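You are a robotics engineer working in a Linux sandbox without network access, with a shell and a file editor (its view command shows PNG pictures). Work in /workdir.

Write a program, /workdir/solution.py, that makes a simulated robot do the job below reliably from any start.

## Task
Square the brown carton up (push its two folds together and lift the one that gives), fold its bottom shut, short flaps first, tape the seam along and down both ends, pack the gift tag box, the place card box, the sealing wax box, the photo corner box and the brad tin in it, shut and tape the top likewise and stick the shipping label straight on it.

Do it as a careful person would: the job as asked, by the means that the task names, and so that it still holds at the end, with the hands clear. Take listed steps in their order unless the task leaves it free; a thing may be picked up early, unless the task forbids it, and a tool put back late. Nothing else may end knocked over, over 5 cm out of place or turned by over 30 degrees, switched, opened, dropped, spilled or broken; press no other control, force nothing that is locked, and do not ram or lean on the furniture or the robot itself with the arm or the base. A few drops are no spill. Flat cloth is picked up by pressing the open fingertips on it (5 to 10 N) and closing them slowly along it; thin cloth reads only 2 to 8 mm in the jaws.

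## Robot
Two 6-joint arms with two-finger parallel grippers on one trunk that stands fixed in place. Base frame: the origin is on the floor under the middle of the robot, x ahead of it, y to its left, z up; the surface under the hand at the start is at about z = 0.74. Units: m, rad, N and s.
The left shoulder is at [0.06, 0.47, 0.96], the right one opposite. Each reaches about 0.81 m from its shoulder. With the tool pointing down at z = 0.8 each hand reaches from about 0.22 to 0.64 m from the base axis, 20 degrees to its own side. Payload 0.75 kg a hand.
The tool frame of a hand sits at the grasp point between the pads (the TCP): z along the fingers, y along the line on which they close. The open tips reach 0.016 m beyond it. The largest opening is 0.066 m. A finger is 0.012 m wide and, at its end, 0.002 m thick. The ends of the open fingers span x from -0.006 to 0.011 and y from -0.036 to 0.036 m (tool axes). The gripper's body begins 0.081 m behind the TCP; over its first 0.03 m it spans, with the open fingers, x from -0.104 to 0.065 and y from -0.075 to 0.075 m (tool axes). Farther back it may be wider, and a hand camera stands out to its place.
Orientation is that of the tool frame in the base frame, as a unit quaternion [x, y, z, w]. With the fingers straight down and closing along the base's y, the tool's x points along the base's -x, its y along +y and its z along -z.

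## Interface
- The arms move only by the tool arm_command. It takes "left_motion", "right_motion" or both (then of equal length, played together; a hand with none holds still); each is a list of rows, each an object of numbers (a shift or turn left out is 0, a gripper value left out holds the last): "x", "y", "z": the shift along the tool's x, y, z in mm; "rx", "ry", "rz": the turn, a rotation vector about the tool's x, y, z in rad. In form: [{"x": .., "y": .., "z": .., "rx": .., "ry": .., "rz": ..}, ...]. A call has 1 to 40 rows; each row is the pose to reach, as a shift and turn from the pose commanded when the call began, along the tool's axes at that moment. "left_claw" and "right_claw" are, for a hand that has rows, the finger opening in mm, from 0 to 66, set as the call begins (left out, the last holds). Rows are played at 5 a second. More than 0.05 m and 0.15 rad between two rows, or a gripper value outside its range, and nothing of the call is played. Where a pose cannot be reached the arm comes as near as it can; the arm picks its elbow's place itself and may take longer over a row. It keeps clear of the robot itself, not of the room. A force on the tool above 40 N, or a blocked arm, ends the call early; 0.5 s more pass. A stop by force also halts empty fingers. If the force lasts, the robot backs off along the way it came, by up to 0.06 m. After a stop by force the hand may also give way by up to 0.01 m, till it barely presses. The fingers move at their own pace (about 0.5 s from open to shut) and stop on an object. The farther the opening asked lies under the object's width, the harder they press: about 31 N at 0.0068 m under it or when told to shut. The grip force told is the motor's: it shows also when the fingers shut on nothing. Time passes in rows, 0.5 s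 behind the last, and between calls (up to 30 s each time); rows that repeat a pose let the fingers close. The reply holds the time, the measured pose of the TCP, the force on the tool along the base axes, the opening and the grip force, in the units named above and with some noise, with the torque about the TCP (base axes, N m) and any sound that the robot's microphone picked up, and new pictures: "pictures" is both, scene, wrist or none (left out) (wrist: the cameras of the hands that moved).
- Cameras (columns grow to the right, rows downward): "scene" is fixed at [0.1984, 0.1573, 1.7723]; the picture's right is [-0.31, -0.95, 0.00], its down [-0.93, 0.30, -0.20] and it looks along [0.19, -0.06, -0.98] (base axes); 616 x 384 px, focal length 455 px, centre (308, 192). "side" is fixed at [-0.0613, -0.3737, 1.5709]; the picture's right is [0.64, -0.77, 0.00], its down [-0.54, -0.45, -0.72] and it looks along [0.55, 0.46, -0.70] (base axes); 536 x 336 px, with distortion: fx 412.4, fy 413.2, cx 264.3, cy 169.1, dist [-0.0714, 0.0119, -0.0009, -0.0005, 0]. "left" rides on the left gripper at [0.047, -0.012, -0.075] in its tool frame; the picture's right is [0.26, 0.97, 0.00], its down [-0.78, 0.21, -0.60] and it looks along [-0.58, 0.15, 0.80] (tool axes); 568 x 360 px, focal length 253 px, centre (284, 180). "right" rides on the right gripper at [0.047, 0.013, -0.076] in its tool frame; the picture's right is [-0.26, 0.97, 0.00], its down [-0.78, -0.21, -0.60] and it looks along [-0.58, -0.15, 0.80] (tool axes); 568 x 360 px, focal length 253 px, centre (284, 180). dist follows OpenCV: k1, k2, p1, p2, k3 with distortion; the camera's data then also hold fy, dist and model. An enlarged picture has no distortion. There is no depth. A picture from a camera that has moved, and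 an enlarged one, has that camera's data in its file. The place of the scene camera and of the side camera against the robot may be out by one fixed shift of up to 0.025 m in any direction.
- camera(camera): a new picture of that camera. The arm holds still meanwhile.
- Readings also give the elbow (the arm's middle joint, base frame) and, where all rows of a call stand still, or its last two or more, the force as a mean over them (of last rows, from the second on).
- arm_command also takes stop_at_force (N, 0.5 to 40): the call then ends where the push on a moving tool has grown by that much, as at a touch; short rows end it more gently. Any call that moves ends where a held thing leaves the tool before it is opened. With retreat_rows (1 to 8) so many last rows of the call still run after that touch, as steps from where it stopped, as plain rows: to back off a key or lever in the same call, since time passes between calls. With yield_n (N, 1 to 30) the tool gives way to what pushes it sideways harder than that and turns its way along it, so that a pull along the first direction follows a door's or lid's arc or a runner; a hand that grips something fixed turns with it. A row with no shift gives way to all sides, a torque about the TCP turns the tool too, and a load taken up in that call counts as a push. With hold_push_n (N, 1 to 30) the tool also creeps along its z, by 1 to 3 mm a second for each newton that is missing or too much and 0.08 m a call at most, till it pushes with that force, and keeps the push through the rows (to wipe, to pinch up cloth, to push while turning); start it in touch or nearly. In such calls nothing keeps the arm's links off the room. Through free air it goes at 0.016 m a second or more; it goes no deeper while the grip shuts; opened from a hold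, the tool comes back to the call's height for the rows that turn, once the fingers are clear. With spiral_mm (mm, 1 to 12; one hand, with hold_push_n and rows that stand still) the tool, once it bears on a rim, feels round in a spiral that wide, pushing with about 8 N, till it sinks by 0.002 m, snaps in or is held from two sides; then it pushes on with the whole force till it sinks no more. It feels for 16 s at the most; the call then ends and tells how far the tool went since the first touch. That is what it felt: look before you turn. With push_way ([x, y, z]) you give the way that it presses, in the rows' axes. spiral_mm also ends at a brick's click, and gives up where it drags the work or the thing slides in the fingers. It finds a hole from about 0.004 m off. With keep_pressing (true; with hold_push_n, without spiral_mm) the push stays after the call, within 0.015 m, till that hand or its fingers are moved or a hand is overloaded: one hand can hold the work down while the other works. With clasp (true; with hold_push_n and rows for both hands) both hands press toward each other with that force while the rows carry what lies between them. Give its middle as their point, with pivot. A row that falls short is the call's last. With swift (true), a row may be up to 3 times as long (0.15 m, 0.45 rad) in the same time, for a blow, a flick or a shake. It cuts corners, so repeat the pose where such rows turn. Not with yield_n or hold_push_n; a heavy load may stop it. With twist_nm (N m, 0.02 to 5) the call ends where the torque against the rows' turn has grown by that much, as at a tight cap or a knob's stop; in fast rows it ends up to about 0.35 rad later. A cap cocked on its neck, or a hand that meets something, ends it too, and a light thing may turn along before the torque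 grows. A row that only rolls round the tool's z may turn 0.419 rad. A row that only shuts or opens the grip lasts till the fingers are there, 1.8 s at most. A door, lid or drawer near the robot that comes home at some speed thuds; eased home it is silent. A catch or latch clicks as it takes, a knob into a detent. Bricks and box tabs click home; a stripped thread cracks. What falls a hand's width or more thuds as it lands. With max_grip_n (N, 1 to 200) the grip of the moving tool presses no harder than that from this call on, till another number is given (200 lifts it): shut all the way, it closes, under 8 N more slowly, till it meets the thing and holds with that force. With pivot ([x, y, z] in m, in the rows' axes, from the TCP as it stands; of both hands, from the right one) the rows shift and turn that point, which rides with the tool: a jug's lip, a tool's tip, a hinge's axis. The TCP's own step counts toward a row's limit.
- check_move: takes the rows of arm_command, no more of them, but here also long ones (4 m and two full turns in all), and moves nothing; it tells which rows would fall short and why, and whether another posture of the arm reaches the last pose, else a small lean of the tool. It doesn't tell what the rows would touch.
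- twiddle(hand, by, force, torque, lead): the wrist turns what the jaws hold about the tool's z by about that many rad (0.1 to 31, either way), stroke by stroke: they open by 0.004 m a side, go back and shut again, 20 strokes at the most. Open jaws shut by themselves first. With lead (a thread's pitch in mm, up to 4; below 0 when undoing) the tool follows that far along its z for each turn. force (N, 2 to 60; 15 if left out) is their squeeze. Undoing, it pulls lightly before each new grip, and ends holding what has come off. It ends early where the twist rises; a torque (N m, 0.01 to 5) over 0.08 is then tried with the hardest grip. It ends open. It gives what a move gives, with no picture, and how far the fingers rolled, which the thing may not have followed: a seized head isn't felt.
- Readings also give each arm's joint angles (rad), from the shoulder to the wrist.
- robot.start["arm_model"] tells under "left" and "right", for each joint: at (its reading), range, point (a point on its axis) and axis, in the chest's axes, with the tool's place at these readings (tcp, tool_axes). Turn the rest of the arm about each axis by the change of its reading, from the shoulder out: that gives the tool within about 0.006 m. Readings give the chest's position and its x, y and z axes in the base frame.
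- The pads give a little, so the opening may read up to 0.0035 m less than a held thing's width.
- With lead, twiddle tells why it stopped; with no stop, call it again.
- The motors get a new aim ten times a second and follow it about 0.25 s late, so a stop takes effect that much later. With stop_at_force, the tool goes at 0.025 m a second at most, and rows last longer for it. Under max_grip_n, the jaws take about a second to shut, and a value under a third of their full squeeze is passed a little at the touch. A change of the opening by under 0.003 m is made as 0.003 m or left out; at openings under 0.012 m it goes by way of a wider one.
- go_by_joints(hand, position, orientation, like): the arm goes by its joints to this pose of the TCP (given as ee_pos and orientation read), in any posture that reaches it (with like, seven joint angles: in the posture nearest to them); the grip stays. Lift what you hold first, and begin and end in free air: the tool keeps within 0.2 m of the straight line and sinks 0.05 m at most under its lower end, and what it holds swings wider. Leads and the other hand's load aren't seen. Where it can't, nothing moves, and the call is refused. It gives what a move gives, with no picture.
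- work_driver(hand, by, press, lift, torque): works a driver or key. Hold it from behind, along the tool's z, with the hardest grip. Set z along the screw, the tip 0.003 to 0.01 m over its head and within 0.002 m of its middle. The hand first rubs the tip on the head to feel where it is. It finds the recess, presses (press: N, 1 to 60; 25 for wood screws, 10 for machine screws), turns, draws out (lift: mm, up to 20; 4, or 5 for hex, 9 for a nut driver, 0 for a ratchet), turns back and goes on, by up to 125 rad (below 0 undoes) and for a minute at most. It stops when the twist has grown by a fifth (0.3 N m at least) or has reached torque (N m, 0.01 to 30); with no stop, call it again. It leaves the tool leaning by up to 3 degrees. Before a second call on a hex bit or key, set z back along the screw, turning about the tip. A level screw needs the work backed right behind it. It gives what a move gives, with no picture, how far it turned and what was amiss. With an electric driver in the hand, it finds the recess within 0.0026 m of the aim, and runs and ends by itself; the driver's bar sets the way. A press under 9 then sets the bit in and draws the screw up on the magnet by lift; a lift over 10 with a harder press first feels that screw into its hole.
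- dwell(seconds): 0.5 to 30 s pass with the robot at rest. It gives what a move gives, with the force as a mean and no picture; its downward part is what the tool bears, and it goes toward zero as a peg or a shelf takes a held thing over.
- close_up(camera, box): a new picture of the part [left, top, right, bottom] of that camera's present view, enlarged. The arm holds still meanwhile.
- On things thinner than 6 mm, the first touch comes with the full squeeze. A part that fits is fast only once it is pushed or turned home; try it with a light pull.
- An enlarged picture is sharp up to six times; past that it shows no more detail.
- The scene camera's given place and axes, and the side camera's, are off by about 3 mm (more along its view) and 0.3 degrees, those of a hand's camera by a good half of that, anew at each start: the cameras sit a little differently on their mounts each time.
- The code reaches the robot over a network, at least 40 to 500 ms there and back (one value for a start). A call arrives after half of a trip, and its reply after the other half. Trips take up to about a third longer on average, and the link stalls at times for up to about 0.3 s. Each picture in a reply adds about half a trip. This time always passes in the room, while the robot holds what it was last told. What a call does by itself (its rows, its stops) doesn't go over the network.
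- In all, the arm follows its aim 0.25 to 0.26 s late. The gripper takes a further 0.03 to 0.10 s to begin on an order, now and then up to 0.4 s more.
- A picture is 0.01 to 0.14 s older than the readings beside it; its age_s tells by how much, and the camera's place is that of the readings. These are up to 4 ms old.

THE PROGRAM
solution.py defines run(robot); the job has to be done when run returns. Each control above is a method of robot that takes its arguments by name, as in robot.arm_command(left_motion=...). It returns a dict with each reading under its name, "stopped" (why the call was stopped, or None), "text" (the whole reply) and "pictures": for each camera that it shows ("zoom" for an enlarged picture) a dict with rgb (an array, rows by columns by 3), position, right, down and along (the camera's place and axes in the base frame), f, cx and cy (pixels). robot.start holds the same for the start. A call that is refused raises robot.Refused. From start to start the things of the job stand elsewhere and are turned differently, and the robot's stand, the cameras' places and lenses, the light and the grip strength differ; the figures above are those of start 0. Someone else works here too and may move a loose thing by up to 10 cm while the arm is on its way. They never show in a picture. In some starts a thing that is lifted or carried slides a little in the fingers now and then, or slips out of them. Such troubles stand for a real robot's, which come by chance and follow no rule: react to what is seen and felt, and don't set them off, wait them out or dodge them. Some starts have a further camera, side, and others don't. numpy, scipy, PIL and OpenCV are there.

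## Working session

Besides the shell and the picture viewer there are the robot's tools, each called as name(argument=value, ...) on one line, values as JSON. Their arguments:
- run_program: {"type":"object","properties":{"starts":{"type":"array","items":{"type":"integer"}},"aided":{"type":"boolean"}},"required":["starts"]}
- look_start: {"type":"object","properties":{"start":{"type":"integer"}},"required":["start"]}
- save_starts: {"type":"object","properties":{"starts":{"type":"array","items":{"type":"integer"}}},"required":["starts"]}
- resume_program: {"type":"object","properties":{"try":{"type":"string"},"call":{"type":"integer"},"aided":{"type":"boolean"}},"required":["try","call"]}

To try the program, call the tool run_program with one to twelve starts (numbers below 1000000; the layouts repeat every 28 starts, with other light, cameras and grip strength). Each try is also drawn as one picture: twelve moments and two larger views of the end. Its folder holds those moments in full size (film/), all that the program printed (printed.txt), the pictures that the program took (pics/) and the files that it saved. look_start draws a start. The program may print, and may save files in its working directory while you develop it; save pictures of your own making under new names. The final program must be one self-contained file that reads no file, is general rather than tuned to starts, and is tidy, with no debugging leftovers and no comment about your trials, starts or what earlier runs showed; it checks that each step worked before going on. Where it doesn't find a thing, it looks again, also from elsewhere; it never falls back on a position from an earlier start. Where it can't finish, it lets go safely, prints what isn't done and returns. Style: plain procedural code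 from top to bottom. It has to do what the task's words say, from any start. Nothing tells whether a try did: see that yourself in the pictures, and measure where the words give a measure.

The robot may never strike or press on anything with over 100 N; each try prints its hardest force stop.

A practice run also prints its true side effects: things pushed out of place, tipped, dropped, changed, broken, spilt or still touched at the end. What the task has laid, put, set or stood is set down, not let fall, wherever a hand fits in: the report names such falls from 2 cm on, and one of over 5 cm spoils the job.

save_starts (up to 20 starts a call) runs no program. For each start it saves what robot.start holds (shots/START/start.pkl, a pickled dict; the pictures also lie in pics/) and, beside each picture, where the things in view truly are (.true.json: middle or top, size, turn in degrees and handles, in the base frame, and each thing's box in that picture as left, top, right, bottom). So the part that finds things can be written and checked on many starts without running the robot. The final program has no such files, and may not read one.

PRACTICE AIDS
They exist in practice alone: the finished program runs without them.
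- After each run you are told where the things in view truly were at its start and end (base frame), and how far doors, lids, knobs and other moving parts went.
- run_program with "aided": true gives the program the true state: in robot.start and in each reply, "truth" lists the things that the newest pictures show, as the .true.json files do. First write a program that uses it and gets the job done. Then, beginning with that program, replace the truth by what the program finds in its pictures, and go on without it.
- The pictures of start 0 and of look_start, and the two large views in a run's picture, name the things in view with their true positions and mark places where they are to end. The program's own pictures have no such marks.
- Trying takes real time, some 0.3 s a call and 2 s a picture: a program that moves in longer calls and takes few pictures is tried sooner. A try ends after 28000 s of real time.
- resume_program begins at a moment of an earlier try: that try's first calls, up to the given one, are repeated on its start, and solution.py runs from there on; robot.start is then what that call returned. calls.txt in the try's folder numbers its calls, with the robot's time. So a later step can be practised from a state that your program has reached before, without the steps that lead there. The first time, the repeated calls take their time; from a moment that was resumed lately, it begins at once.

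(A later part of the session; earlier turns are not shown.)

```bash
cd /workdir; cat src/p4_seeing.py src/p9_run.py
```

```text
# ------------------------------------------------------------------ seeing

SPOT = {}       # for each thing, where it was last seen: x, y and turn in degrees
PALETTE = dict(grey=(0.04, -0.08), card=(0.26, -0.4), wood=(0.53, -0.63), orange=(0.45, -1.0), mat=(-0.35, -0.27),
               green=(-0.17, -0.36), pink=(0.21, -0.03), red=(0.85, -0.2), blue=(-0.22, 0.24))
# For each thing to pack: length, width, height and the colours of its box.
ITEMS = {'place card box': (0.095, 0.055, 0.03, 'pink red'), 'gift tag box': (0.09, 0.052, 0.028, 'green mat'),
         'sealing wax box': (0.1, 0.04, 0.024, 'red'), 'photo corner box': (0.06, 0.045, 0.026, 'blue'),
         'brad tin': (0.046, 0.046, 0.022, 'card wood orange')}
TRAY_FLOOR, LABEL_HEIGHT, GUN_MIDDLE = 0.745, 0.815, 0.769
LABEL_MATCH = 0.48      # more than for other things, as the empty feeder matches in part
LENGTH, BREADTH, HEIGHT, FLAP = 0.227, 0.153, 0.096, (0.076, 0.072)
# For each way the carton rests: the turn of its axes (length, breadth, toward the open end) and its middle's height.
STANCES = {'lying': (rot(X, -np.pi / 2), TABLE + BREADTH / 2 + 0.001), 'inverted': (np.eye(3), 0.864), 'upright': (np.eye(3), 0.791)}


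def share(picture, names):
    """For each pixel, how far it has one of the named colours, from 0 to 1."""
    if 'shares' not in picture:
        red, blue, light = colours(picture)
        far = np.array([(red - r) ** 2 + (blue - b) ** 2 for r, b in PALETTE.values()])
        weight = np.exp((far.min(0) - far) / 0.015)
        lit = np.clip((light - 3.2) / 0.4, 0, 1)
        shares = picture['shares'] = dict(zip(PALETTE, weight / weight.sum(0) * lit))
        bright = np.clip((light - 4.75) / 0.3, 0, 1)
        shares['white'] = shares['grey'] * bright
        shares['dark'] = 1 - lit + (shares['grey'] + shares['pink']) * (1 - bright)
        shares['pink'] = shares['pink'] * bright
    return sum(picture['shares'][name] for name in names.split())


def clue(picture, names):
    """For each pixel: 1 where it has one of these colours, -1 where it hasn't, 0 where the robot may hide it."""
    return 2 * share(picture, names) - 1 + (0 if 'dark' in names else share(picture, 'dark'))


def paint(picture, parts):
    """An image of which part shows where. A part is (number, points of a convex body); later ones cover earlier ones."""
    image = np.zeros(picture['rgb'].shape[:2], np.uint8)
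    for number, points in parts:
        cv2.fillConvexPoly(image, cv2.convexHull(np.round(16 * project(picture, points)).astype(np.int32)), number, shift=4)
    return image


def agreement(picture, parts, clues):
    """How well the parts agree with the clues, one for each number: in sum, and as a mean from -1 to 1."""
    image = paint(picture, parts)
    u, v, w, h = cv2.boundingRect(image)
    image = image[v:v + h, u:u + w]
    total = sum(float(field[v:v + h, u:u + w][image == k + 1].sum()) for k, field in enumerate(clues))
    return total, total / max(np.count_nonzero(image), 1)


def climb(score, x, steps, rounds=5):
    """Search from x for the highest score, in ever finer steps."""
    x = np.array(x, float)
    best = score(x)
    for moves in (np.diag(steps)[np.flatnonzero(steps)] / 2 ** k for k in range(rounds)):
        for _ in range(15):
            start = x
            for move in list(moves) + [None]:
                for trial in [2 * x - start] if move is None else [x + move, x - move]:
                    value = score(trial)
                    if value > best:
                        best, x = value, trial
                        break
            if x is start:
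                break
    return x


def on_plane(picture, pixels, z):
    """The points at this height that show at these pixels."""
    C = picture['pose']
    d = ((np.asarray(pixels) - picture['centre']) / picture['f']) @ C[:3, :2].T + C[:3, 2]
    return C[:3, 3] + d * (z - C[2, 3]) / np.minimum(d[..., 2:], -0.01)


def scan(picture, model, clues, guess, reach, turns):
    """The place within reach of the guess, and the turn, at which a model agrees best with the clues."""
    found = []
    small = [cv2.resize(field.astype(np.float32), None, fx=0.5, fy=0.5, interpolation=cv2.INTER_AREA) for field in clues]
    z = np.mean(model(guess)[-1][1][:, 2])
    middle = on_plane(picture, np.array(picture['rgb'].shape[1::-1]) / 2, z)
    for turn in turns:
        image = paint(picture, model(np.r_[middle[:2], guess[2] + turn, guess[3:]]))[::2, ::2]
        u, v, w, h = cv2.boundingRect(image)
        anchor = np.clip((project(picture, middle) / 2 - [u, v]).astype(int), 0, [w - 1, h - 1])
        score = sum(cv2.filter2D(field, -1, (image[v:v + h, u:u + w] == k + 1).astype(np.float32), anchor=tuple(anchor.tolist()),
                                 borderType=cv2.BORDER_CONSTANT) for k, field in enumerate(small))
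        spots = on_plane(picture, 2 * np.stack(np.indices(score.shape)[::-1], -1), z)[..., :2]
        score[np.linalg.norm(spots - guess[:2], axis=2) > reach] = -1e9
        found.append((score.max(), np.r_[spots.reshape(-1, 2)[score.argmax()], guess[2] + turn, guess[3:]]))
    return max(found, key=lambda option: option[0])[1]


def disc(x, y, radius, heights):
    return np.array([[x + radius * np.cos(a), y + radius * np.sin(a), z] for a in np.arange(16) * np.pi / 8 for z in heights])


def shape_of(name):
    """A thing's parts in its own frame, and the colours that they show in."""
    if name == 'tape gun':
        return [(1, corners((-0.19, -0.062), (-0.037, -0.017), (0.757, 0.781))), (2, disc(0, 0, 0.053, (0.748, 0.797))),
                (1, disc(0, 0, 0.037, (0.798,)))], ['blue', 'orange wood card']
    if name == 'label':
        return [(1, corners((-0.025, 0.08), (-0.052, 0.052), (LABEL_HEIGHT,))),
                (2, corners((-0.057, 0.057), (-0.038, 0.038), (LABEL_HEIGHT,)))], ['dark', 'white']
    if name == 'stuck label':
        top = STANCES['upright'][1] + HEIGHT / 2 + 0.002
        return [(1, corners((-0.07, 0.07), (-0.051, 0.051), (top,))),
                (2, corners((-0.057, 0.057), (-0.038, 0.038), (top,)))], ['card wood orange', 'white']
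    if name == 'tray':
        return [(1, corners((-0.145, 0.145), (-0.1, 0.1), (TABLE, 0.751)))], ['card white pink red blue green']
    length, breadth, height, paints = ITEMS[name]
    a, b, top = length / 2, breadth / 2, TRAY_FLOOR + height
    if length == breadth:
        return [(1, disc(0, 0, a + 0.003, (top,))), (2, disc(0, 0, a - 0.0055, (top,)))], [paints, 'white']
    return [(1, corners((-a, a), (-b, b), (TRAY_FLOOR, top))),
            (2, corners((0.0065 - a, a - 0.0065), (0.0065 - b, b - 0.0065), (top,)))], [paints, 'white']


def find(name, picture, guess, reach=0.0, swing=0):
    """Where a thing is in a picture, within reach and swing of the guess, and how well it matches there."""
    parts, paints = shape_of(name)
    hiding = carton_parts(STATE['stance'], SPOT['carton']) if name in ITEMS and picture['camera'] == 'scene' and 'carton' in SPOT else []
    clues = [clue(picture, names) * (paint(picture, hiding) == 0) for names in paints]

    def model(spot):
        return [(number, apply(placed(spot), points)) for number, points in parts]

    if reach:
        guess = scan(picture, model, clues, np.array(guess, float), reach, np.arange(-swing, swing + 1, 8))
    spot = climb(lambda x: agreement(picture, model(x), clues)[0], guess, [0.004, 0.004, 4 * (name != 'brad tin')])
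    return spot, agreement(picture, model(spot), clues)[1]


def around(spot, reach, top=0.8):
    return corners(spot[0] + np.array([-reach, reach]), spot[1] + np.array([-reach, reach]), (TABLE, top))


def part_of(spot, x, y, a, b, top, turn=0):
    """A box to keep clear of, given in the frame of a thing."""
    return (*apply(placed(spot), [x, y, 0])[:2], spot[2] + turn), a, b, top


def remember(name, spot):
    SPOT[name] = np.array(spot, float)
    if name == 'tape gun':
        BLOCKS[name] = [part_of(spot, 0, 0, 0.052, 0.022, 0.802, turn) for turn in (0, 45, 90, 135)] + [
            part_of(spot, -0.126, -0.027, 0.066, 0.012, 0.784), part_of(spot, 0.075, -0.043, 0.045, 0.03, 0.798)]
    elif name == 'label':
        BLOCKS['feeder'] = [part_of(spot, 0.026, 0, 0.062, 0.062, LABEL_HEIGHT)]
    elif name == 'tray':
        BLOCKS[name] = [part_of(spot, 0, 0, 0.145, 0.1, 0.752)]
    else:
        length, breadth, height, _ = ITEMS[name]
        BLOCKS[name] = [part_of(spot, 0, 0, length / 2, breadth / 2, TRAY_FLOOR + height)]


def look_down(spot):
    """A picture of the table round a spot, from the camera of the hand on that side."""
    hand = 'left' if spot[1] > 0 else 'right'
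    turn = bearing(np.r_[spot[:2], 0] - SHOULDER[hand])
    if len(ARM[hand]['held']):
        return CAMERA['scene']['whole']
    approach(hand, choose(hand, [[tip(np.r_[spot[:2], 0.97] - back * heading(turn), tool(turn, tilt))]
                                 for back, tilt in ((0.02, -10), (0.06, 0), (0.12, 15))], 0.066), 0.066)
    return take(hand)


def look_for(name, guess=None, reach=0.13, swing=40):
    """Find a thing with the scene camera, first widely, then close up; if need be with the hands away, and then with a hand's camera."""
    guess = SPOT[name] if guess is None else guess
    body, enough = np.vstack([points for _, points in shape_of(name)[0]]), LABEL_MATCH if name == 'label' else 0.3
    for wider in (0, 0.1):
        spot = find(name, look_at(around(guess, reach + wider + np.abs(body[:, :2]).max() / 2), 0), guess, reach + wider, swing)[0]
        spot, match = find(name, look_at(apply(placed(spot), body), 0.04), spot, 0.03, 8)
        if match > enough:
            return remember(name, spot)
        park(*[hand for hand in SIDE if not len(ARM[hand]['held'])])
    for step in (0, 0), (0, 0.08), (0, -0.08), (0.08, 0), (-0.08, 0):
        spot = find(name, look_down(np.add(guess[:2], step)), guess, reach + 0.05, swing)[0]
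        spot, match = find(name, look_down(spot), spot, 0.03, 16)
        if match > enough:
            return remember(name, spot)
    raise Failed(f'the {name} is not to be seen')


def apart(a, b):
    """How far two spots are from each other, a degree counting as 2 mm."""
    return np.linalg.norm(np.subtract(a[:2], b[:2])) + 0.002 * abs(a[2] - b[2])


def still_in_view(name, hand):
    """From over a thing, see whether it has stayed where it was: with the hand's camera or, in doubt, the scene camera."""
    before = SPOT[name]
    for look in (lambda: take(hand), lambda: look_at(around(before, 0.1), 0)):
        spot, match = find(name, look(), before)
        along, across, _ = np.abs(apply(inverse(placed(before)), np.r_[spot[:2], 0]))
        if match > 0.15 and along < 0.012 and across < 0.005 and abs(spot[2] - before[2]) < 8:
            return True
    return False


def find_leaflet():
    """Keep clear of the leaflet that stands on the far side of the mat: all that is white there."""
    mat = STATE['mat']
    picture = CAMERA['scene']['whole']
    spots = corners(mat[0] + np.arange(0.05, 0.3, 0.005), mat[1] + np.arange(-0.24, 0.24, 0.005), (TABLE,))
    white = spots[sample(picture, ndimage.minimum_filter(share(picture, 'white'), 3), spots) > 0.5]
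    if len(white) < 50:
        return
    near, turn = max((np.percentile((white[:, :2] - mat) @ heading(t)[:2], 0.5), t) for t in range(-30, 31, 3))
    BLOCKS['leaflet'] = [part_of((*mat, turn), near + 0.1 + 0.3 * rise, 0, 0.1, 0.22, TABLE + rise + 0.09) for rise in (0, 0.09, 0.18)]


def carton_parts(stance, x):
    """The carton's panels. x holds its spot, the angle between its walls and how far each flap of the open end is shut."""
    if stance == 'flat':
        return [(1, apply(placed(x), corners((-0.185, 0.185), (-0.123, 0.123), (TABLE, TABLE + 0.009))))]
    axes, middle = STANCES[stance]
    side = BREADTH * heading(min(x[3], 91) if stance == 'lying' else x[3])
    ring = np.array([-LENGTH * X - side, LENGTH * X - side, LENGTH * X + side, -LENGTH * X + side]) / 2
    T = placed(x, middle - (stance == 'lying') * (BREADTH - side[1]) / 2) @ pose([0, 0, 0], axes)
    panels = []
    for k in range(4):
        edge = ring[[k, (k + 1) % 4]]
        inward = np.cross(Z, unit(edge[1] - edge[0]))
        hinge = edge + 0.004 * unit(edge[1] - edge[0]) * [[1], [-1]]
        panels.append(np.vstack([edge + HEIGHT / 2 * Z, edge - HEIGHT / 2 * Z]))
        for end, angle in ((1, x[4 + k] * DEG), (-1, np.pi / 2 * STATE['taped'])):
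            out = FLAP[k % 2] * (end * Z * np.cos(angle) + inward * np.sin(angle))
            panels.append(np.vstack([hinge, hinge + out]) + end * HEIGHT / 2 * Z)
    return [(1, apply(T, panel)) for panel in panels]


def card_clue(picture):
    """Where a picture shows the carton. Before the mat, all that is brown is taken for it."""
    mat = paint(picture, [(1, corners(*[m + np.array([0.01 - s / 2, s / 2 - 0.01]) for m, s in zip(STATE['mat'], MAT_SIZE)], (TABLE,)))])
    others = paint(picture, [(1, apply(placed(spot), corners((-a - 0.004, a + 0.004), (-b - 0.004, b + 0.004), (TABLE, top))))
                             for name in ('tray', 'tape gun') for spot, a, b, top in BLOCKS.get(name, [])])
    first = CAMERA['scene']['whole']
    behind = sample(first, share(first, 'card'), on_plane(picture, np.stack(np.indices(mat.shape)[::-1], -1), TABLE))
    brown = np.where(mat, share(picture, 'card wood orange'), share(picture, 'card') * (1 - behind) - 0.4 * share(picture, 'wood'))
    return brown * (others == 0) - share(picture, 'mat green blue') - 0.5 * share(picture, 'white')


def fit_carton(pictures, stance, guess, reach, swing):
    """The carton's spot, wall angle and flap angles in these pictures, and how well it matches there: as a mean and in sum."""
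    clues = [[card_clue(picture)] for picture in pictures]
    area = sum(np.count_nonzero(paint(picture, carton_parts(stance, guess))) for picture in pictures)
    spread = np.array([10] + [20] * 4)

    def score(x):
        if abs(x[2] - guess[2]) > swing + 15:
            return -np.inf
        parts = carton_parts(stance, x)
        seen = sum(agreement(picture, parts, fields)[0] for picture, fields in zip(pictures, clues))
        return seen / area - 0.002 * np.sum(((x - guess)[3:] / spread) ** 2)

    x = guess
    if reach:
        x = scan(pictures[0], lambda y: carton_parts(stance, y), clues[0], guess, reach, np.arange(-swing, swing + 1, 6))
    x = climb(score, x, [0.008, 0.008, 4] + [0] * 5, 2)
    x = climb(score, x, [0.004, 0.004, 2] + [8 * (stance != 'flat')] * 5, 4)
    total, match = agreement(pictures[0], carton_parts(stance, x), clues[0])
    return x, match, total


def at(spot, along, across, z):
    """A point given along the carton (to the left), across it (away from the robot) and by its height."""
    return np.r_[spot[:2], z] + along * heading(spot[2]) + across * heading(spot[2] - 90)


def expect_carton(stance, spot, flaps=None, wall=90):
    """Note how the carton rests. Its flaps count from the right-hand wall's end on: long, short, long, short."""
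    SPOT['carton'] = np.r_[spot[:3], wall, SPOT['carton'][4:] if flaps is None else flaps]
    STATE['stance'] = stance
    body = apply(inverse(placed(spot)), np.vstack([points for _, points in carton_parts(stance, SPOT['carton'])]))
    low, high = body.min(0), body.max(0)
    BLOCKS['carton'] = [part_of(spot, *(low + high)[:2] / 2, *(high - low)[:2] / 2, high[2])]


def see_carton(reach=0.12, swing=18, walls=()):
    """Find the carton near where it is expected. Gives its spot, its walls' angle and its flaps' angles."""
    stance, guess = STATE['stance'], SPOT['carton']
    for wider in (0, 0.1):
        picture = look_at(around(guess, 0.14 + reach / 2 + wider, BLOCKS['carton'][0][3]), 0)
        seen, match, _ = max((fit_carton([picture], stance, np.r_[guess[:3], wall, guess[4:]], reach + wider, swing + 300 * wider)
                              for wall in walls or guess[3:4]), key=lambda fit: fit[2])
        if np.linalg.norm((seen - guess)[:2]) > 0.04:
            picture = look_at(around(seen, 0.18, BLOCKS['carton'][0][3]), 0)
            seen, match, _ = fit_carton([picture], stance, np.r_[seen[:4], guess[4:]], 0, 0)
        if match > 0.2:
            expect_carton(stance, seen, wall=seen[3])
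            return seen
        park(*[hand for hand in SIDE if not len(ARM[hand]['held'])])
    raise Failed('the carton is not to be seen')


def look_round():
    """Find all the things of the job."""
    x, y = STATE['mat']
    STATE['taped'] = False
    look_for('tape gun', (x, y - 0.28, 0), 0.2)
    look_for('label', (x - 0.05, y - 0.45, 0), 0.2, 56)
    picture = look_at(around((x - 0.03, y + 0.35), 0.2), 0)
    for name in ITEMS:
        remember(name, find(name, picture, (x - 0.03, y + 0.35, 0), 0.22, 40)[0])
    remember('tray', find('tray', picture, np.r_[np.median([SPOT[name][:2] for name in ITEMS], 0), 0], 0.08, 16)[0])
    find_leaflet()
    BLOCKS.pop('unknown', None)
    expect_carton('flat', (x - 0.04, y, 90), np.zeros(4))
    see_carton(0.2, 42)


# ------------------------------------------------------------------ the job

STEPS = [(calibrate, 'calibrating'), (look_round, 'finding the things'), (square_up, 'squaring the carton up'),
         (stand_on_top, 'standing it on its top'), (fold_shut, 'folding its bottom shut'), (lay_strip, 'taping its bottom from one end'),
         (turn_round, 'turning it round'), (lay_strip, 'taping its bottom from the other end'), (stand_upright, 'standing it upright'),
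         (pack, 'packing it'), (fold_shut, 'folding its top shut'), (lay_strip, 'taping its top from one end'),
         (turn_round, 'turning it round'), (lay_strip, 'taping its top from the other end'), (stick_label, 'sticking the label on')]


def let_go():
    """After a mishap: stop pressing, put down what the hands hold, and take them away."""
    for hand in SIDE:
        push(hand, np.zeros(3))
        halted(hand)
    for hand in 'right', 'left':
        if len(ARM[hand]['held']):
            rise(hand, by=0.06)
            if hand == 'left':
                put_thing_down()
            elif 'pinch' not in STATE:
                put_gun_back()
        elif gap(aim(hand), forward(hand, HOME))[0] > 0.05:
            jaws(**{hand: min(width(hand) + 0.02, 0.066)})
            rise(hand, by=np.clip(1 - aim(hand)[2, 3], 0.02, 0.14))
        park(hand)


def attempt(step):
    """Do a step. Gives the reason if it fails."""
    try:
        step()
    except Exception as why:
        return str(why) or type(why).__name__


def run(robot):
    begin(robot)
    for number, (step, _) in enumerate(STEPS):
        for _ in range(6):
            trouble = attempt(step)
            if not trouble:
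                break
            for _ in range(3):
                if not attempt(let_go):
                    break
        else:
            print(f'Stopped, as {trouble}. Not done: ' + ', '.join(name for _, name in STEPS[number:]) + '.')
            break
    for doubt in STATE['doubts']:
        print(f'Perhaps not done: {doubt}.')
```

```bash
cd /workdir; cat src/p5_carton.py src/p6_flaps.py
```

```text
# ------------------------------------------------------------------ squaring and turning the carton

PLACE = {}      # where on the table each part of the job is done


def come_near(ways, opening):
    """Bring both hands to the start of their ways, which is in free air."""
    for hand, way in ways.items():
        approach(hand, way)
    jaws(left=opening, right=opening)


def still_there(within=0.012):
    """See whether the carton has stayed where it was, and the hands near it did not have to leave for that look."""
    before, hands = SPOT['carton'], [aim(hand) for hand in SIDE]
    return apart(see_carton(), before) < within and np.allclose(hands, [aim(hand) for hand in SIDE])


def come_to_carton(plan, opening):
    """Bring both hands to the start of the ways that the plan gives for the carton's spot, again if it is moved meanwhile."""
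    for _ in range(4):
        ways = plan(SPOT['carton'][:3])
        come_near(ways, opening)
        if still_there():
            return ways
    raise Failed('the carton keeps being moved')


def rise(*hands, by=0.1):
    for hand in hands:
        push(hand, np.zeros(3))
    go(**{hand: shifted(aim(hand), by * Z) for hand in hands})


def clasp(spot, across, z, turned, off):
    """Both hands flat on the carton's end walls, so far off them, having turned it away from the robot by so much."""
    a = heading(spot[2])
    forth = rot(a, turned * DEG) @ heading(spot[2] - 90)
    poses = {}
    for hand, side in SIDE.items():
        R = frame(-side * a * np.cos(10 * DEG) + forth * np.sin(10 * DEG), forth)
        poses[hand] = pose(at(spot, side * (LENGTH / 2 + off), across, z) - R @ [-0.004, 0, 0.015], R)
    return poses


def clasp_spare(spot, across, z):
    ways = together([clasp(spot, across, z, 0, 0.02), clasp(spot, across, z, 0, -0.008), clasp(spot, across, 0.915, 90, 0)])
    return min(spare(hand, way, 0.046, ('carton',)) for hand, way in ways.items())


def plan_middle():
    """Choose the place between the tray and the tape gun where the carton is turned over."""
    near = max(STATE['mat'][0] - MAT_SIZE[0] / 2 + 0.08, 0.4)
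    spots = [np.array([x, SPOT['tray'][1] - y, 90]) for x in near + np.arange(0, 0.07, 0.02) for y in np.arange(0.24, 0.33, 0.01)]
    PLACE['middle'] = max(spots, key=lambda spot: clasp_spare(spot, 0, 0.853) - 0.5 * spot[0])


def floor_room(spot):
    """How far the carton would be from the other things if it stood at this spot."""
    a, b = (0.185, 0.123) if STATE['stance'] == 'flat' else (LENGTH / 2, BREADTH / 2)
    return clearance(apply(placed(spot), shell((-a, a), (-b, b), (0.745, 0.746), 0.03)), ('table', 'carton'))


def floor_path(goal):
    """Spots from the carton's place to the goal that keep it clear of the other things."""
    spot, t = SPOT['carton'][:3], np.linspace(0, 1, 9)[:, None]
    paths = [spot + (goal - spot) * np.minimum(1, t * pace) for pace in ([1, 1, 1], [1, 1, 2], [2, 2, 1])]
    return max(paths, key=lambda path: min(0.02, *map(floor_room, path[1:])))


def slide_flat(goal):
    """Press two fingertips on the flat carton and slide it to the goal."""
    path, ways = floor_path(goal), {}
    for hand, side in SIDE.items():
        points = [at(step, 0.07 * side, 0, TABLE + 0.014) for step in path]
        points = [points[0] + 0.06 * Z, points[0] + 0.012 * Z] + points
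        ways[hand] = choose(hand, [[touch(p, tool(bearing(points[6] - SHOULDER[hand]) + turn, tilt)) for p in points]
                                   for tilt in (25, 35, 45) for turn in (0, 20 * side)], 0, ('table', 'carton'))
        approach(hand, ways[hand])
    jaws(left=0, right=0)
    if not still_there():
        return
    go(**{hand: way[1] for hand, way in ways.items()})
    for hand in SIDE:
        push(hand, -6 * Z)
    go(0.008, **{hand: way[2] for hand, way in ways.items()})
    go(0.012, **{hand: way[3:] for hand, way in ways.items()})
    behind = {hand: (aim(hand) - actual(hand))[:3, 3] * [1, 1, 0] for hand in SIDE}
    go(0.012, **{hand: shifted(aim(hand), np.clip(behind[hand], -0.015, 0.015)) for hand in SIDE})
    rise(*SIDE, by=0.08)
    expect_carton('flat', goal)


def fold_tool(spot, hand, tilt, turn=0):
    return tool(spot[2] + 90 + 90 * SIDE[hand] + turn, tilt, -90 * SIDE[hand])


def folds(spot, angle, squeeze=0.0, slid=0.0, height=0.749, slopes=(0.2, 0.2)):
    """Where the fingertips hold the two folds with the walls at this angle, if they aim into them by squeeze, at these slopes."""
    across, sunk = -0.025 - squeeze / 2, np.interp(angle, (20, 60, 100, 130), (0, 0.005, 0.005, 0))
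    low = TABLE + np.interp(angle, (25, 70), (0.0025, 0.0055))
    high = max(height, 0.7435 - sunk + 0.15 * np.sin(angle * DEG))
    return dict(left=at(spot, 0.18 + slid - squeeze, across, low + squeeze * slopes[0]),
                right=at(spot, -0.042 + slid + squeeze - 0.15 * np.cos(angle * DEG), across, high + squeeze * slopes[1]))


def fold_ways(spot, hand, angle=0):
    """Ways for a hand to come down beside its fold."""
    p = folds(spot, angle, -0.012 * (angle > 0))[hand] + 0.012 * (hand == 'left') * heading(spot[2])
    return [[tip(p + up * Z, fold_tool(spot, hand, tilt, turn)) for up in (0.08, 0.014, 0)]
            for turn in (0, 15 * SIDE[hand]) for tilt in ((33, 30) if hand == 'left' else (30, 26))]


def squaring_spare(spot):
    """What there is to spare in opening the carton out at this spot, and in clasping it afterward."""
    opened = np.r_[at(spot, 0.06 + drift_for(spot), 0, 0)[:2], spot[2]]
    clasping = [spare(hand, [T], 0.046, ('carton',)) + 0.05 for hand, T in clasp(opened, 0, 0.853, 0, 0.02).items()]
    return [8 * floor_room(spot)] + clasping + [max(spare(hand, way[2:], 0, ('table', 'carton')) for way in fold_ways(spot, hand)[1::2])
                                                for hand in SIDE]


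def drift_for(spot):
    """How far the carton is slid to the right while it opens, so that it ends up in the middle."""
    return np.clip(PLACE['middle'][1] - spot[1] - 0.07, -0.06, 0)


def open_out(height):
    """Push the two folds together, lift the right one, which gives, and take it well over the top, as it springs back."""
    spot, start = SPOT['carton'][:3], SPOT['carton'][3] * (STATE['stance'] == 'lying')
    if start:
        spot = np.r_[at(spot, 0.075 * np.cos(start * DEG) - 0.07, 0, 0)[:2], spot[2]]
    a, drift, slopes = heading(spot[2]), drift_for(spot) * (start < 60), [0.2, 0.2]
    ways = {hand: choose(hand, fold_ways(spot, hand, start), 0, ('table', 'carton'), 0.04) for hand in SIDE}
    high = choose('right', [[tip(folds(spot, angle, 0, drift)['right'], fold_tool(spot, 'right', 45, turn)) for angle in (90, 140)]
                            for turn in (0, -15, -30)], 0, ('carton',))[0]

    def hands(angles, squeezes):
        stations = []
        for angle, squeeze in np.broadcast(angles, squeezes):
            points = folds(spot, angle, squeeze / 1000, drift * np.interp(angle, (60, 90), (0, 1)), height + 0.0008, slopes)
            lean = between(ways['right'][-1], high, np.interp(angle, (max(start, 30), 130), (0, 1)))
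            stations.append(dict(left=tip(points['left'], ways['left'][-1][:3, :3]), right=tip(points['right'], lean[:3, :3])))
        return together(stations)

    def span():
        return np.linalg.norm(fingertip('left') - fingertip('right'))

    def withdraw():
        go(0.006, **hands([0], -8))
        go(0.01, **{hand: [aim(hand) @ pose(-0.03 * Z), shifted(aim(hand) @ pose(-0.03 * Z), 0.06 * Z)] for hand in SIDE})

    approach('left', ways['left'])
    approach('right', ways['right'] + hands([90, 140], 0)['right'])
    jaws(left=0, right=0)
    if not still_there():
        return
    go(0.015, **{hand: way[1] for hand, way in ways.items()})
    let_down(0.005, left=ways['left'][2], right=hands([start], -12 * (start > 0))['right'][0])
    if not start:
        if fingertip('left')[2] > TABLE + 0.006:
            return withdraw()
        slopes[:] = min(0.2, 0.8 * sag('left', -a) - 0.2), 0.8 * sag('right', a) - 0.17
        go(0.004, left=hands([0], 4)['left'])
        go(0.005, **hands([0], 14))
        for _ in range(2):
            miss = height + 0.0005 - fingertip('right')[2]
            if abs(miss) < 0.0016:
                break
            go(0.005, **hands([0], 2))
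            slopes[1] += np.clip(miss / 0.014, -0.25, 0.25)
            down = hands([0], 0)['right'][0]
            go(0.005, right=[shifted(down, -0.003 * a), shifted(down, 0.014 * Z - 0.003 * a)])
            let_down(0.005, right=down)
            go(0.005, **hands([0], 14))
        flat = span()
        go(0.01, **hands([4, 6, 8, 10, 12, 15, 18, 21, 25], [15, 16, 17, 18, 18, 15, 12, 10, 8]))
        if not 0.004 < flat - span() < 0.015:
            go(0.01, **hands([15, 8, 3, 0], [10, 10, 10, 6]))
            return withdraw()
    go(0.012, **hands(np.r_[np.arange(start or 29, 94, 3), 95], 4))
    go(0.02, left=[shifted(aim('left'), 0.01 * a + 0.03 * Z), shifted(aim('left'), 0.14 * a + 0.18 * Z)])
    go(0.015, right=hands([*range(100, 141, 5), 140, *range(135, 94, -5)], 2)['right']
       + [shifted(hands([92], 0)['right'][0], 0.05 * Z - 0.02 * a)])
    expect_carton('lying', np.r_[at(spot, 0.06 + drift, 0, 0)[:2], spot[2]], wall=80)


def square_up():
    plan_middle()
    x = PLACE['middle'][0]
    goal = best_plan(lambda spot: squaring_spare(spot) + [0.25 - 0.014 * abs(spot[2] - 90), 0.2 - 3 * abs(spot[0] - x)],
                     [(x + dx, SPOT['tray'][1] - y, turn) for dx in (-0.02, 0.01) for y in (0.32, 0.34) for turn in (84, 90, 96)],
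                     [0.015, 0.01, 4])
    enough = min(0.04, min(squaring_spare(goal)) - 0.03)
    for height in (0.749, 0.749, 0.7503, 0.7477, 0.749, 0.7515, 0.7465):
        for _ in range(5 * (STATE['stance'] == 'flat')):
            if apart(SPOT['carton'], goal) < 0.03 and min(squaring_spare(SPOT['carton'][:3])) > enough:
                break
            slide_flat(goal)
            see_carton()
        open_out(height)
        park()
        if STATE['stance'] == 'flat':
            see_carton()
            continue
        seen = see_carton(walls=(80, 55, 30, 8))
        if seen[3] > 70:
            return
        if seen[3] < 10:
            expect_carton('flat', seen)
            see_carton()
    raise Failed('the carton did not open out')


def turn_over(across, z, goal, goal_z, top):
    """Clasp the carton by its end walls and give it a quarter turn. The goal is where the clasped points end up."""
    def plan(spot):
        start = np.r_[at(spot, 0, across, 0)[:2], spot[2]]
        return together([clasp(start, 0, z + 0.12, 0, 0.04), clasp(start, 0, z, 0, 0.024), clasp(start, 0, z, 0, -0.008)]
                        + [clasp(start + (goal - start) * t / 90, 0, top, t, -0.008) for t in range(0, 91, 5)]
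                        + [clasp(goal, 0, goal_z + up, 90, off) for up, off in ((0, -0.008), (0, 0.025), (0.13, 0.04))])

    left, right = come_to_carton(plan, 0.046).values()
    go(left=left[1], right=right[1])
    settle(*SIDE)
    if any(map(blocked, SIDE)):
        raise Failed('something is in the way beside the carton')
    for step, part in (0.005, slice(2, 3)), (0.015, slice(3, -3)), (0.008, slice(-3, -1)), (0.03, slice(-1, None)):
        go(step, left=left[part], right=right[part])
    park()


def shove(by):
    """Push the lying carton along the table with one hand's fingertips, so far to the left."""
    spot, hand = SPOT['carton'][:3], 'right' if by > 0 else 'left'
    side = SIDE[hand]
    wall = side * LENGTH / 2 - 0.06 * np.cos(SPOT['carton'][3] * DEG)
    way = choose(hand, [[tip(at(spot, wall + shift, 0, z), tool(spot[2] + 90 + 90 * side + turn, tilt))
                         for shift, z in ((0.025 * side, 0.92), (0.025 * side, 0.775), (by, 0.775), (by + 0.03 * side, 0.79), (by + 0.03 * side, 0.92))]
                        for tilt in (40, 50) for turn in (0, 20 * side)], 0, ('carton',))
    approach(hand, way, 0)
    if still_there():
        go(0.02, **{hand: way[1]})
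        go(0.01, **{hand: way[2:]})
        expect_carton('lying', np.r_[at(spot, by, 0, 0)[:2], spot[2]], wall=SPOT['carton'][3])
    park(hand)
    see_carton()


def stand_on_top():
    goal = PLACE['middle']
    for _ in range(3):
        spot = SPOT['carton'][:3]
        by = (goal - spot)[:2] @ heading(spot[2])[:2]
        if abs(by) < 0.015 or min(spare(hand, [T], 0.046, ('carton',)) for hand, T in clasp(spot, 0, 0.853, 0, 0.02).items()) > -0.02:
            break
        shove(by)
    turn_over(0, 0.853, goal + [0.025, 0, 0], 0.864, 0.92)
    expect_carton('inverted', goal - [0.01, 0, 0])
    see_carton()


def swinging_ways(hand, spot, end, line, reach, count=2):
    """Ways for shut fingertips to push a wall round, ahead of its middle, then close in on it and shift it to the end spot."""
    side, turn = SIDE[hand], end[2] - spot[2]
    stations = [(0, 0, 0.02, 0.05), (0, 0, 0.02, 0), *[(t, 0, 0.003, 0) for t in np.linspace(0, 1, count)],
                (1, 0, -0.004, 0), (1, 1, -0.004, 0), (1, 1, 0.02, 0), (1, 1, 0.02, 0.05)]

    def fingers(turned, shift, off, up, tilt, follow):
        now, lead = line + turned * turn, np.clip((1 - turned) * turn, -22, 22)
        p = on_top(spot + shift * (end - spot), 0, 0, up - 0.022) + side * (reach + off) / np.cos(lead * DEG) * heading(now + lead)
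        return tip(p, tool(follow * (now - 90) - 90 * side, tilt))

    return [[fingers(*station, tilt, follow) for station in stations] for follow in (0.5, 0.3) for tilt in (45, 38, 55)]


def best_stroke(goal):
    """How much nearer to the goal one stroke brings the carton, the line of the fingertips, their reach, and where it ends."""
    spot, strokes = SPOT['carton'][:3], []
    for quarter, reach in ((0, LENGTH / 2), (90, BREADTH / 2)):
        line = (spot[2] + quarter) % 180
        turn = np.clip(line + goal[2] - spot[2], 36, 144) - line
        along = heading(line + turn)
        end = spot + along * (along @ (goal - spot)) + turn * Z
        strokes.append(((apart(spot, goal) - apart(end, goal)) * (abs(line - 90) < 62), line, reach, end))
    return max(strokes, key=lambda stroke: stroke[0])


def swing_to(goal):
    """Take the carton between two fingertips and turn it, stroke by stroke, until it stands at the goal."""
    for _ in range(9):
        gain, line, reach, end = best_stroke(goal)
        if gain < 0.014:
            return park()
        ways = {hand: choose(hand, swinging_ways(hand, SPOT['carton'][:3], end, line, reach, 19), 0, ('carton',)) for hand in SIDE}
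        come_near(ways, 0)
        if not still_there():
            continue
        go(**{hand: way[1] for hand, way in ways.items()})
        go(0.006, **{hand: way[2] for hand, way in ways.items()})
        go(0.012, **{hand: way[3:] for hand, way in ways.items()})
        expect_carton(STATE['stance'], end)
        see_carton()
    raise Failed('the carton could not be turned round')


def stand_upright():
    goal = PLACE['middle']
    swing_to(goal)
    turn_over(-0.03, 0.864, goal + [0.02, 0, 0], 0.8465, 0.915)
    STATE['taped'] = True
    expect_carton('lying', goal + [0.02, 0, 0], np.zeros(4))
    see_carton()
    turn_over(-0.033, 0.851, goal + [0.0325, 0, 0], 0.824, 0.9)
    expect_carton('upright', goal)
    see_carton()


# ------------------------------------------------------------------ folding the flaps

def on_top(spot, along, across, up):
    """A point given along and across the carton, and by its height over the shut flaps."""
    return at(spot, along, across, STANCES[STATE['stance']][1] + 0.0495 + up)


def drag_way(path):
    """The left hand pinches the near long flap, takes the carton along the path and leaves it."""
    way = [tip(on_top(spot, 0.02, -0.075, 0.045), tool(spot[2] + 180, 45)) for spot in path]
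    return [shifted(way[0], 0.07 * Z)] + way + [shifted(way[-1], 0.07 * Z)]


def drag_to(goal):
    for _ in range(5):
        if apart(SPOT['carton'], goal) < 0.018:
            return
        way = drag_way(floor_path(goal))
        approach('left', way, 0.04)
        if not still_there():
            continue
        go(0.015, left=way[1])
        settle('left')
        jaws(left=0)
        go(0.01, 0.05, left=way[2:-1])
        settle('left')
        jaws(left=0.03)
        go(0.02, left=way[-1])
        expect_carton(STATE['stance'], goal)
        park('left')
        see_carton()
    raise Failed('the carton could not be moved to where it is taped')


def crease_ways(spot, hand):
    """Ways for a hand to fold its short flap in with one finger, until both fingers stand astride the end wall."""
    arc = np.arange(0, 131, 10) * DEG
    inner = [(0.16, 0.11), (0.135, 0.04), *zip(0.11 - 0.042 * np.sin(arc) + 0.008 * np.cos(arc), 0.042 * np.cos(arc)),
             (0.075, -0.029), (0.075, 0.11)]
    return [[tip(on_top(spot, SIDE[hand] * (along + 0.033), 0.01 + 0.001 * tilt, up), tool(spot[2] - 90, tilt))
             for along, up in inner] for tilt in (10, 18, 25)]


def fold_short_flaps():
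    """Fold both short flaps in and crease them against the end walls, so that they stay down."""
    ways = come_to_carton(lambda spot: {hand: choose(hand, crease_ways(spot, hand), 0.066, ('carton',)) for hand in SIDE}, 0.066)
    go(0.02, **{hand: way[1] for hand, way in ways.items()})
    go(0.009, **{hand: way[2:-1] for hand, way in ways.items()})
    settle(*SIDE)
    jaws(left=0.016, right=0.016)
    jaws(left=0.011, right=0.011)
    jaws(left=0.066, right=0.066)
    go(0.02, **{hand: way[-1] for hand, way in ways.items()})
    expect_carton(STATE['stance'], SPOT['carton'], SPOT['carton'][4:] * [1, 0, 1, 0] + [0, 90, 0, 90])


def long_flap_ways(spot, hand, angles):
    """Ways for a fingertip to take a long flap, the left hand's the far one, through these angles."""
    side, arc = SIDE[hand], np.array(angles) * DEG
    outer = [(0.12, 0.1), (0.1, 0.058), *zip(0.075 - 0.058 * np.sin(arc) + 0.004 * np.cos(arc), 0.058 * np.cos(arc) + 0.004 * np.sin(arc))]
    return [[tip(on_top(spot, 0, side * across, up), tool(spot[2] + turn + 90 * side, 48)) for across, up in outer] for turn in (25, 35, 45)]


def fold_long_flaps():
    """Fold both long flaps down together. Tells whether they went all the way."""
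    ways = come_to_carton(lambda spot: {hand: choose(hand, long_flap_ways(spot, hand, range(0, 96, 5)), 0, ('carton',), 0.05)
                                        for hand in SIDE}, 0)
    go(0.02, **{hand: way[1] for hand, way in ways.items()})
    go(0.01, **{hand: way[2:] for hand, way in ways.items()})
    short = max(gap(actual(hand), aim(hand))[0] for hand in SIDE)
    go(0.02, **{hand: way[-3:5:-2] + way[:1] for hand, way in ways.items()})
    expect_carton(STATE['stance'], SPOT['carton'], [45, 90, 45, 90])
    park()
    return short < 0.014 and see_carton()[[4, 6]].min() > 28


def fold_shut():
    plan_taping()
    drag_to(PLACE['taping'])
    for _ in range(3):
        fold_short_flaps()
        park()
        see_carton()
        if fold_long_flaps():
            return
    raise Failed('the flaps do not go down')
```

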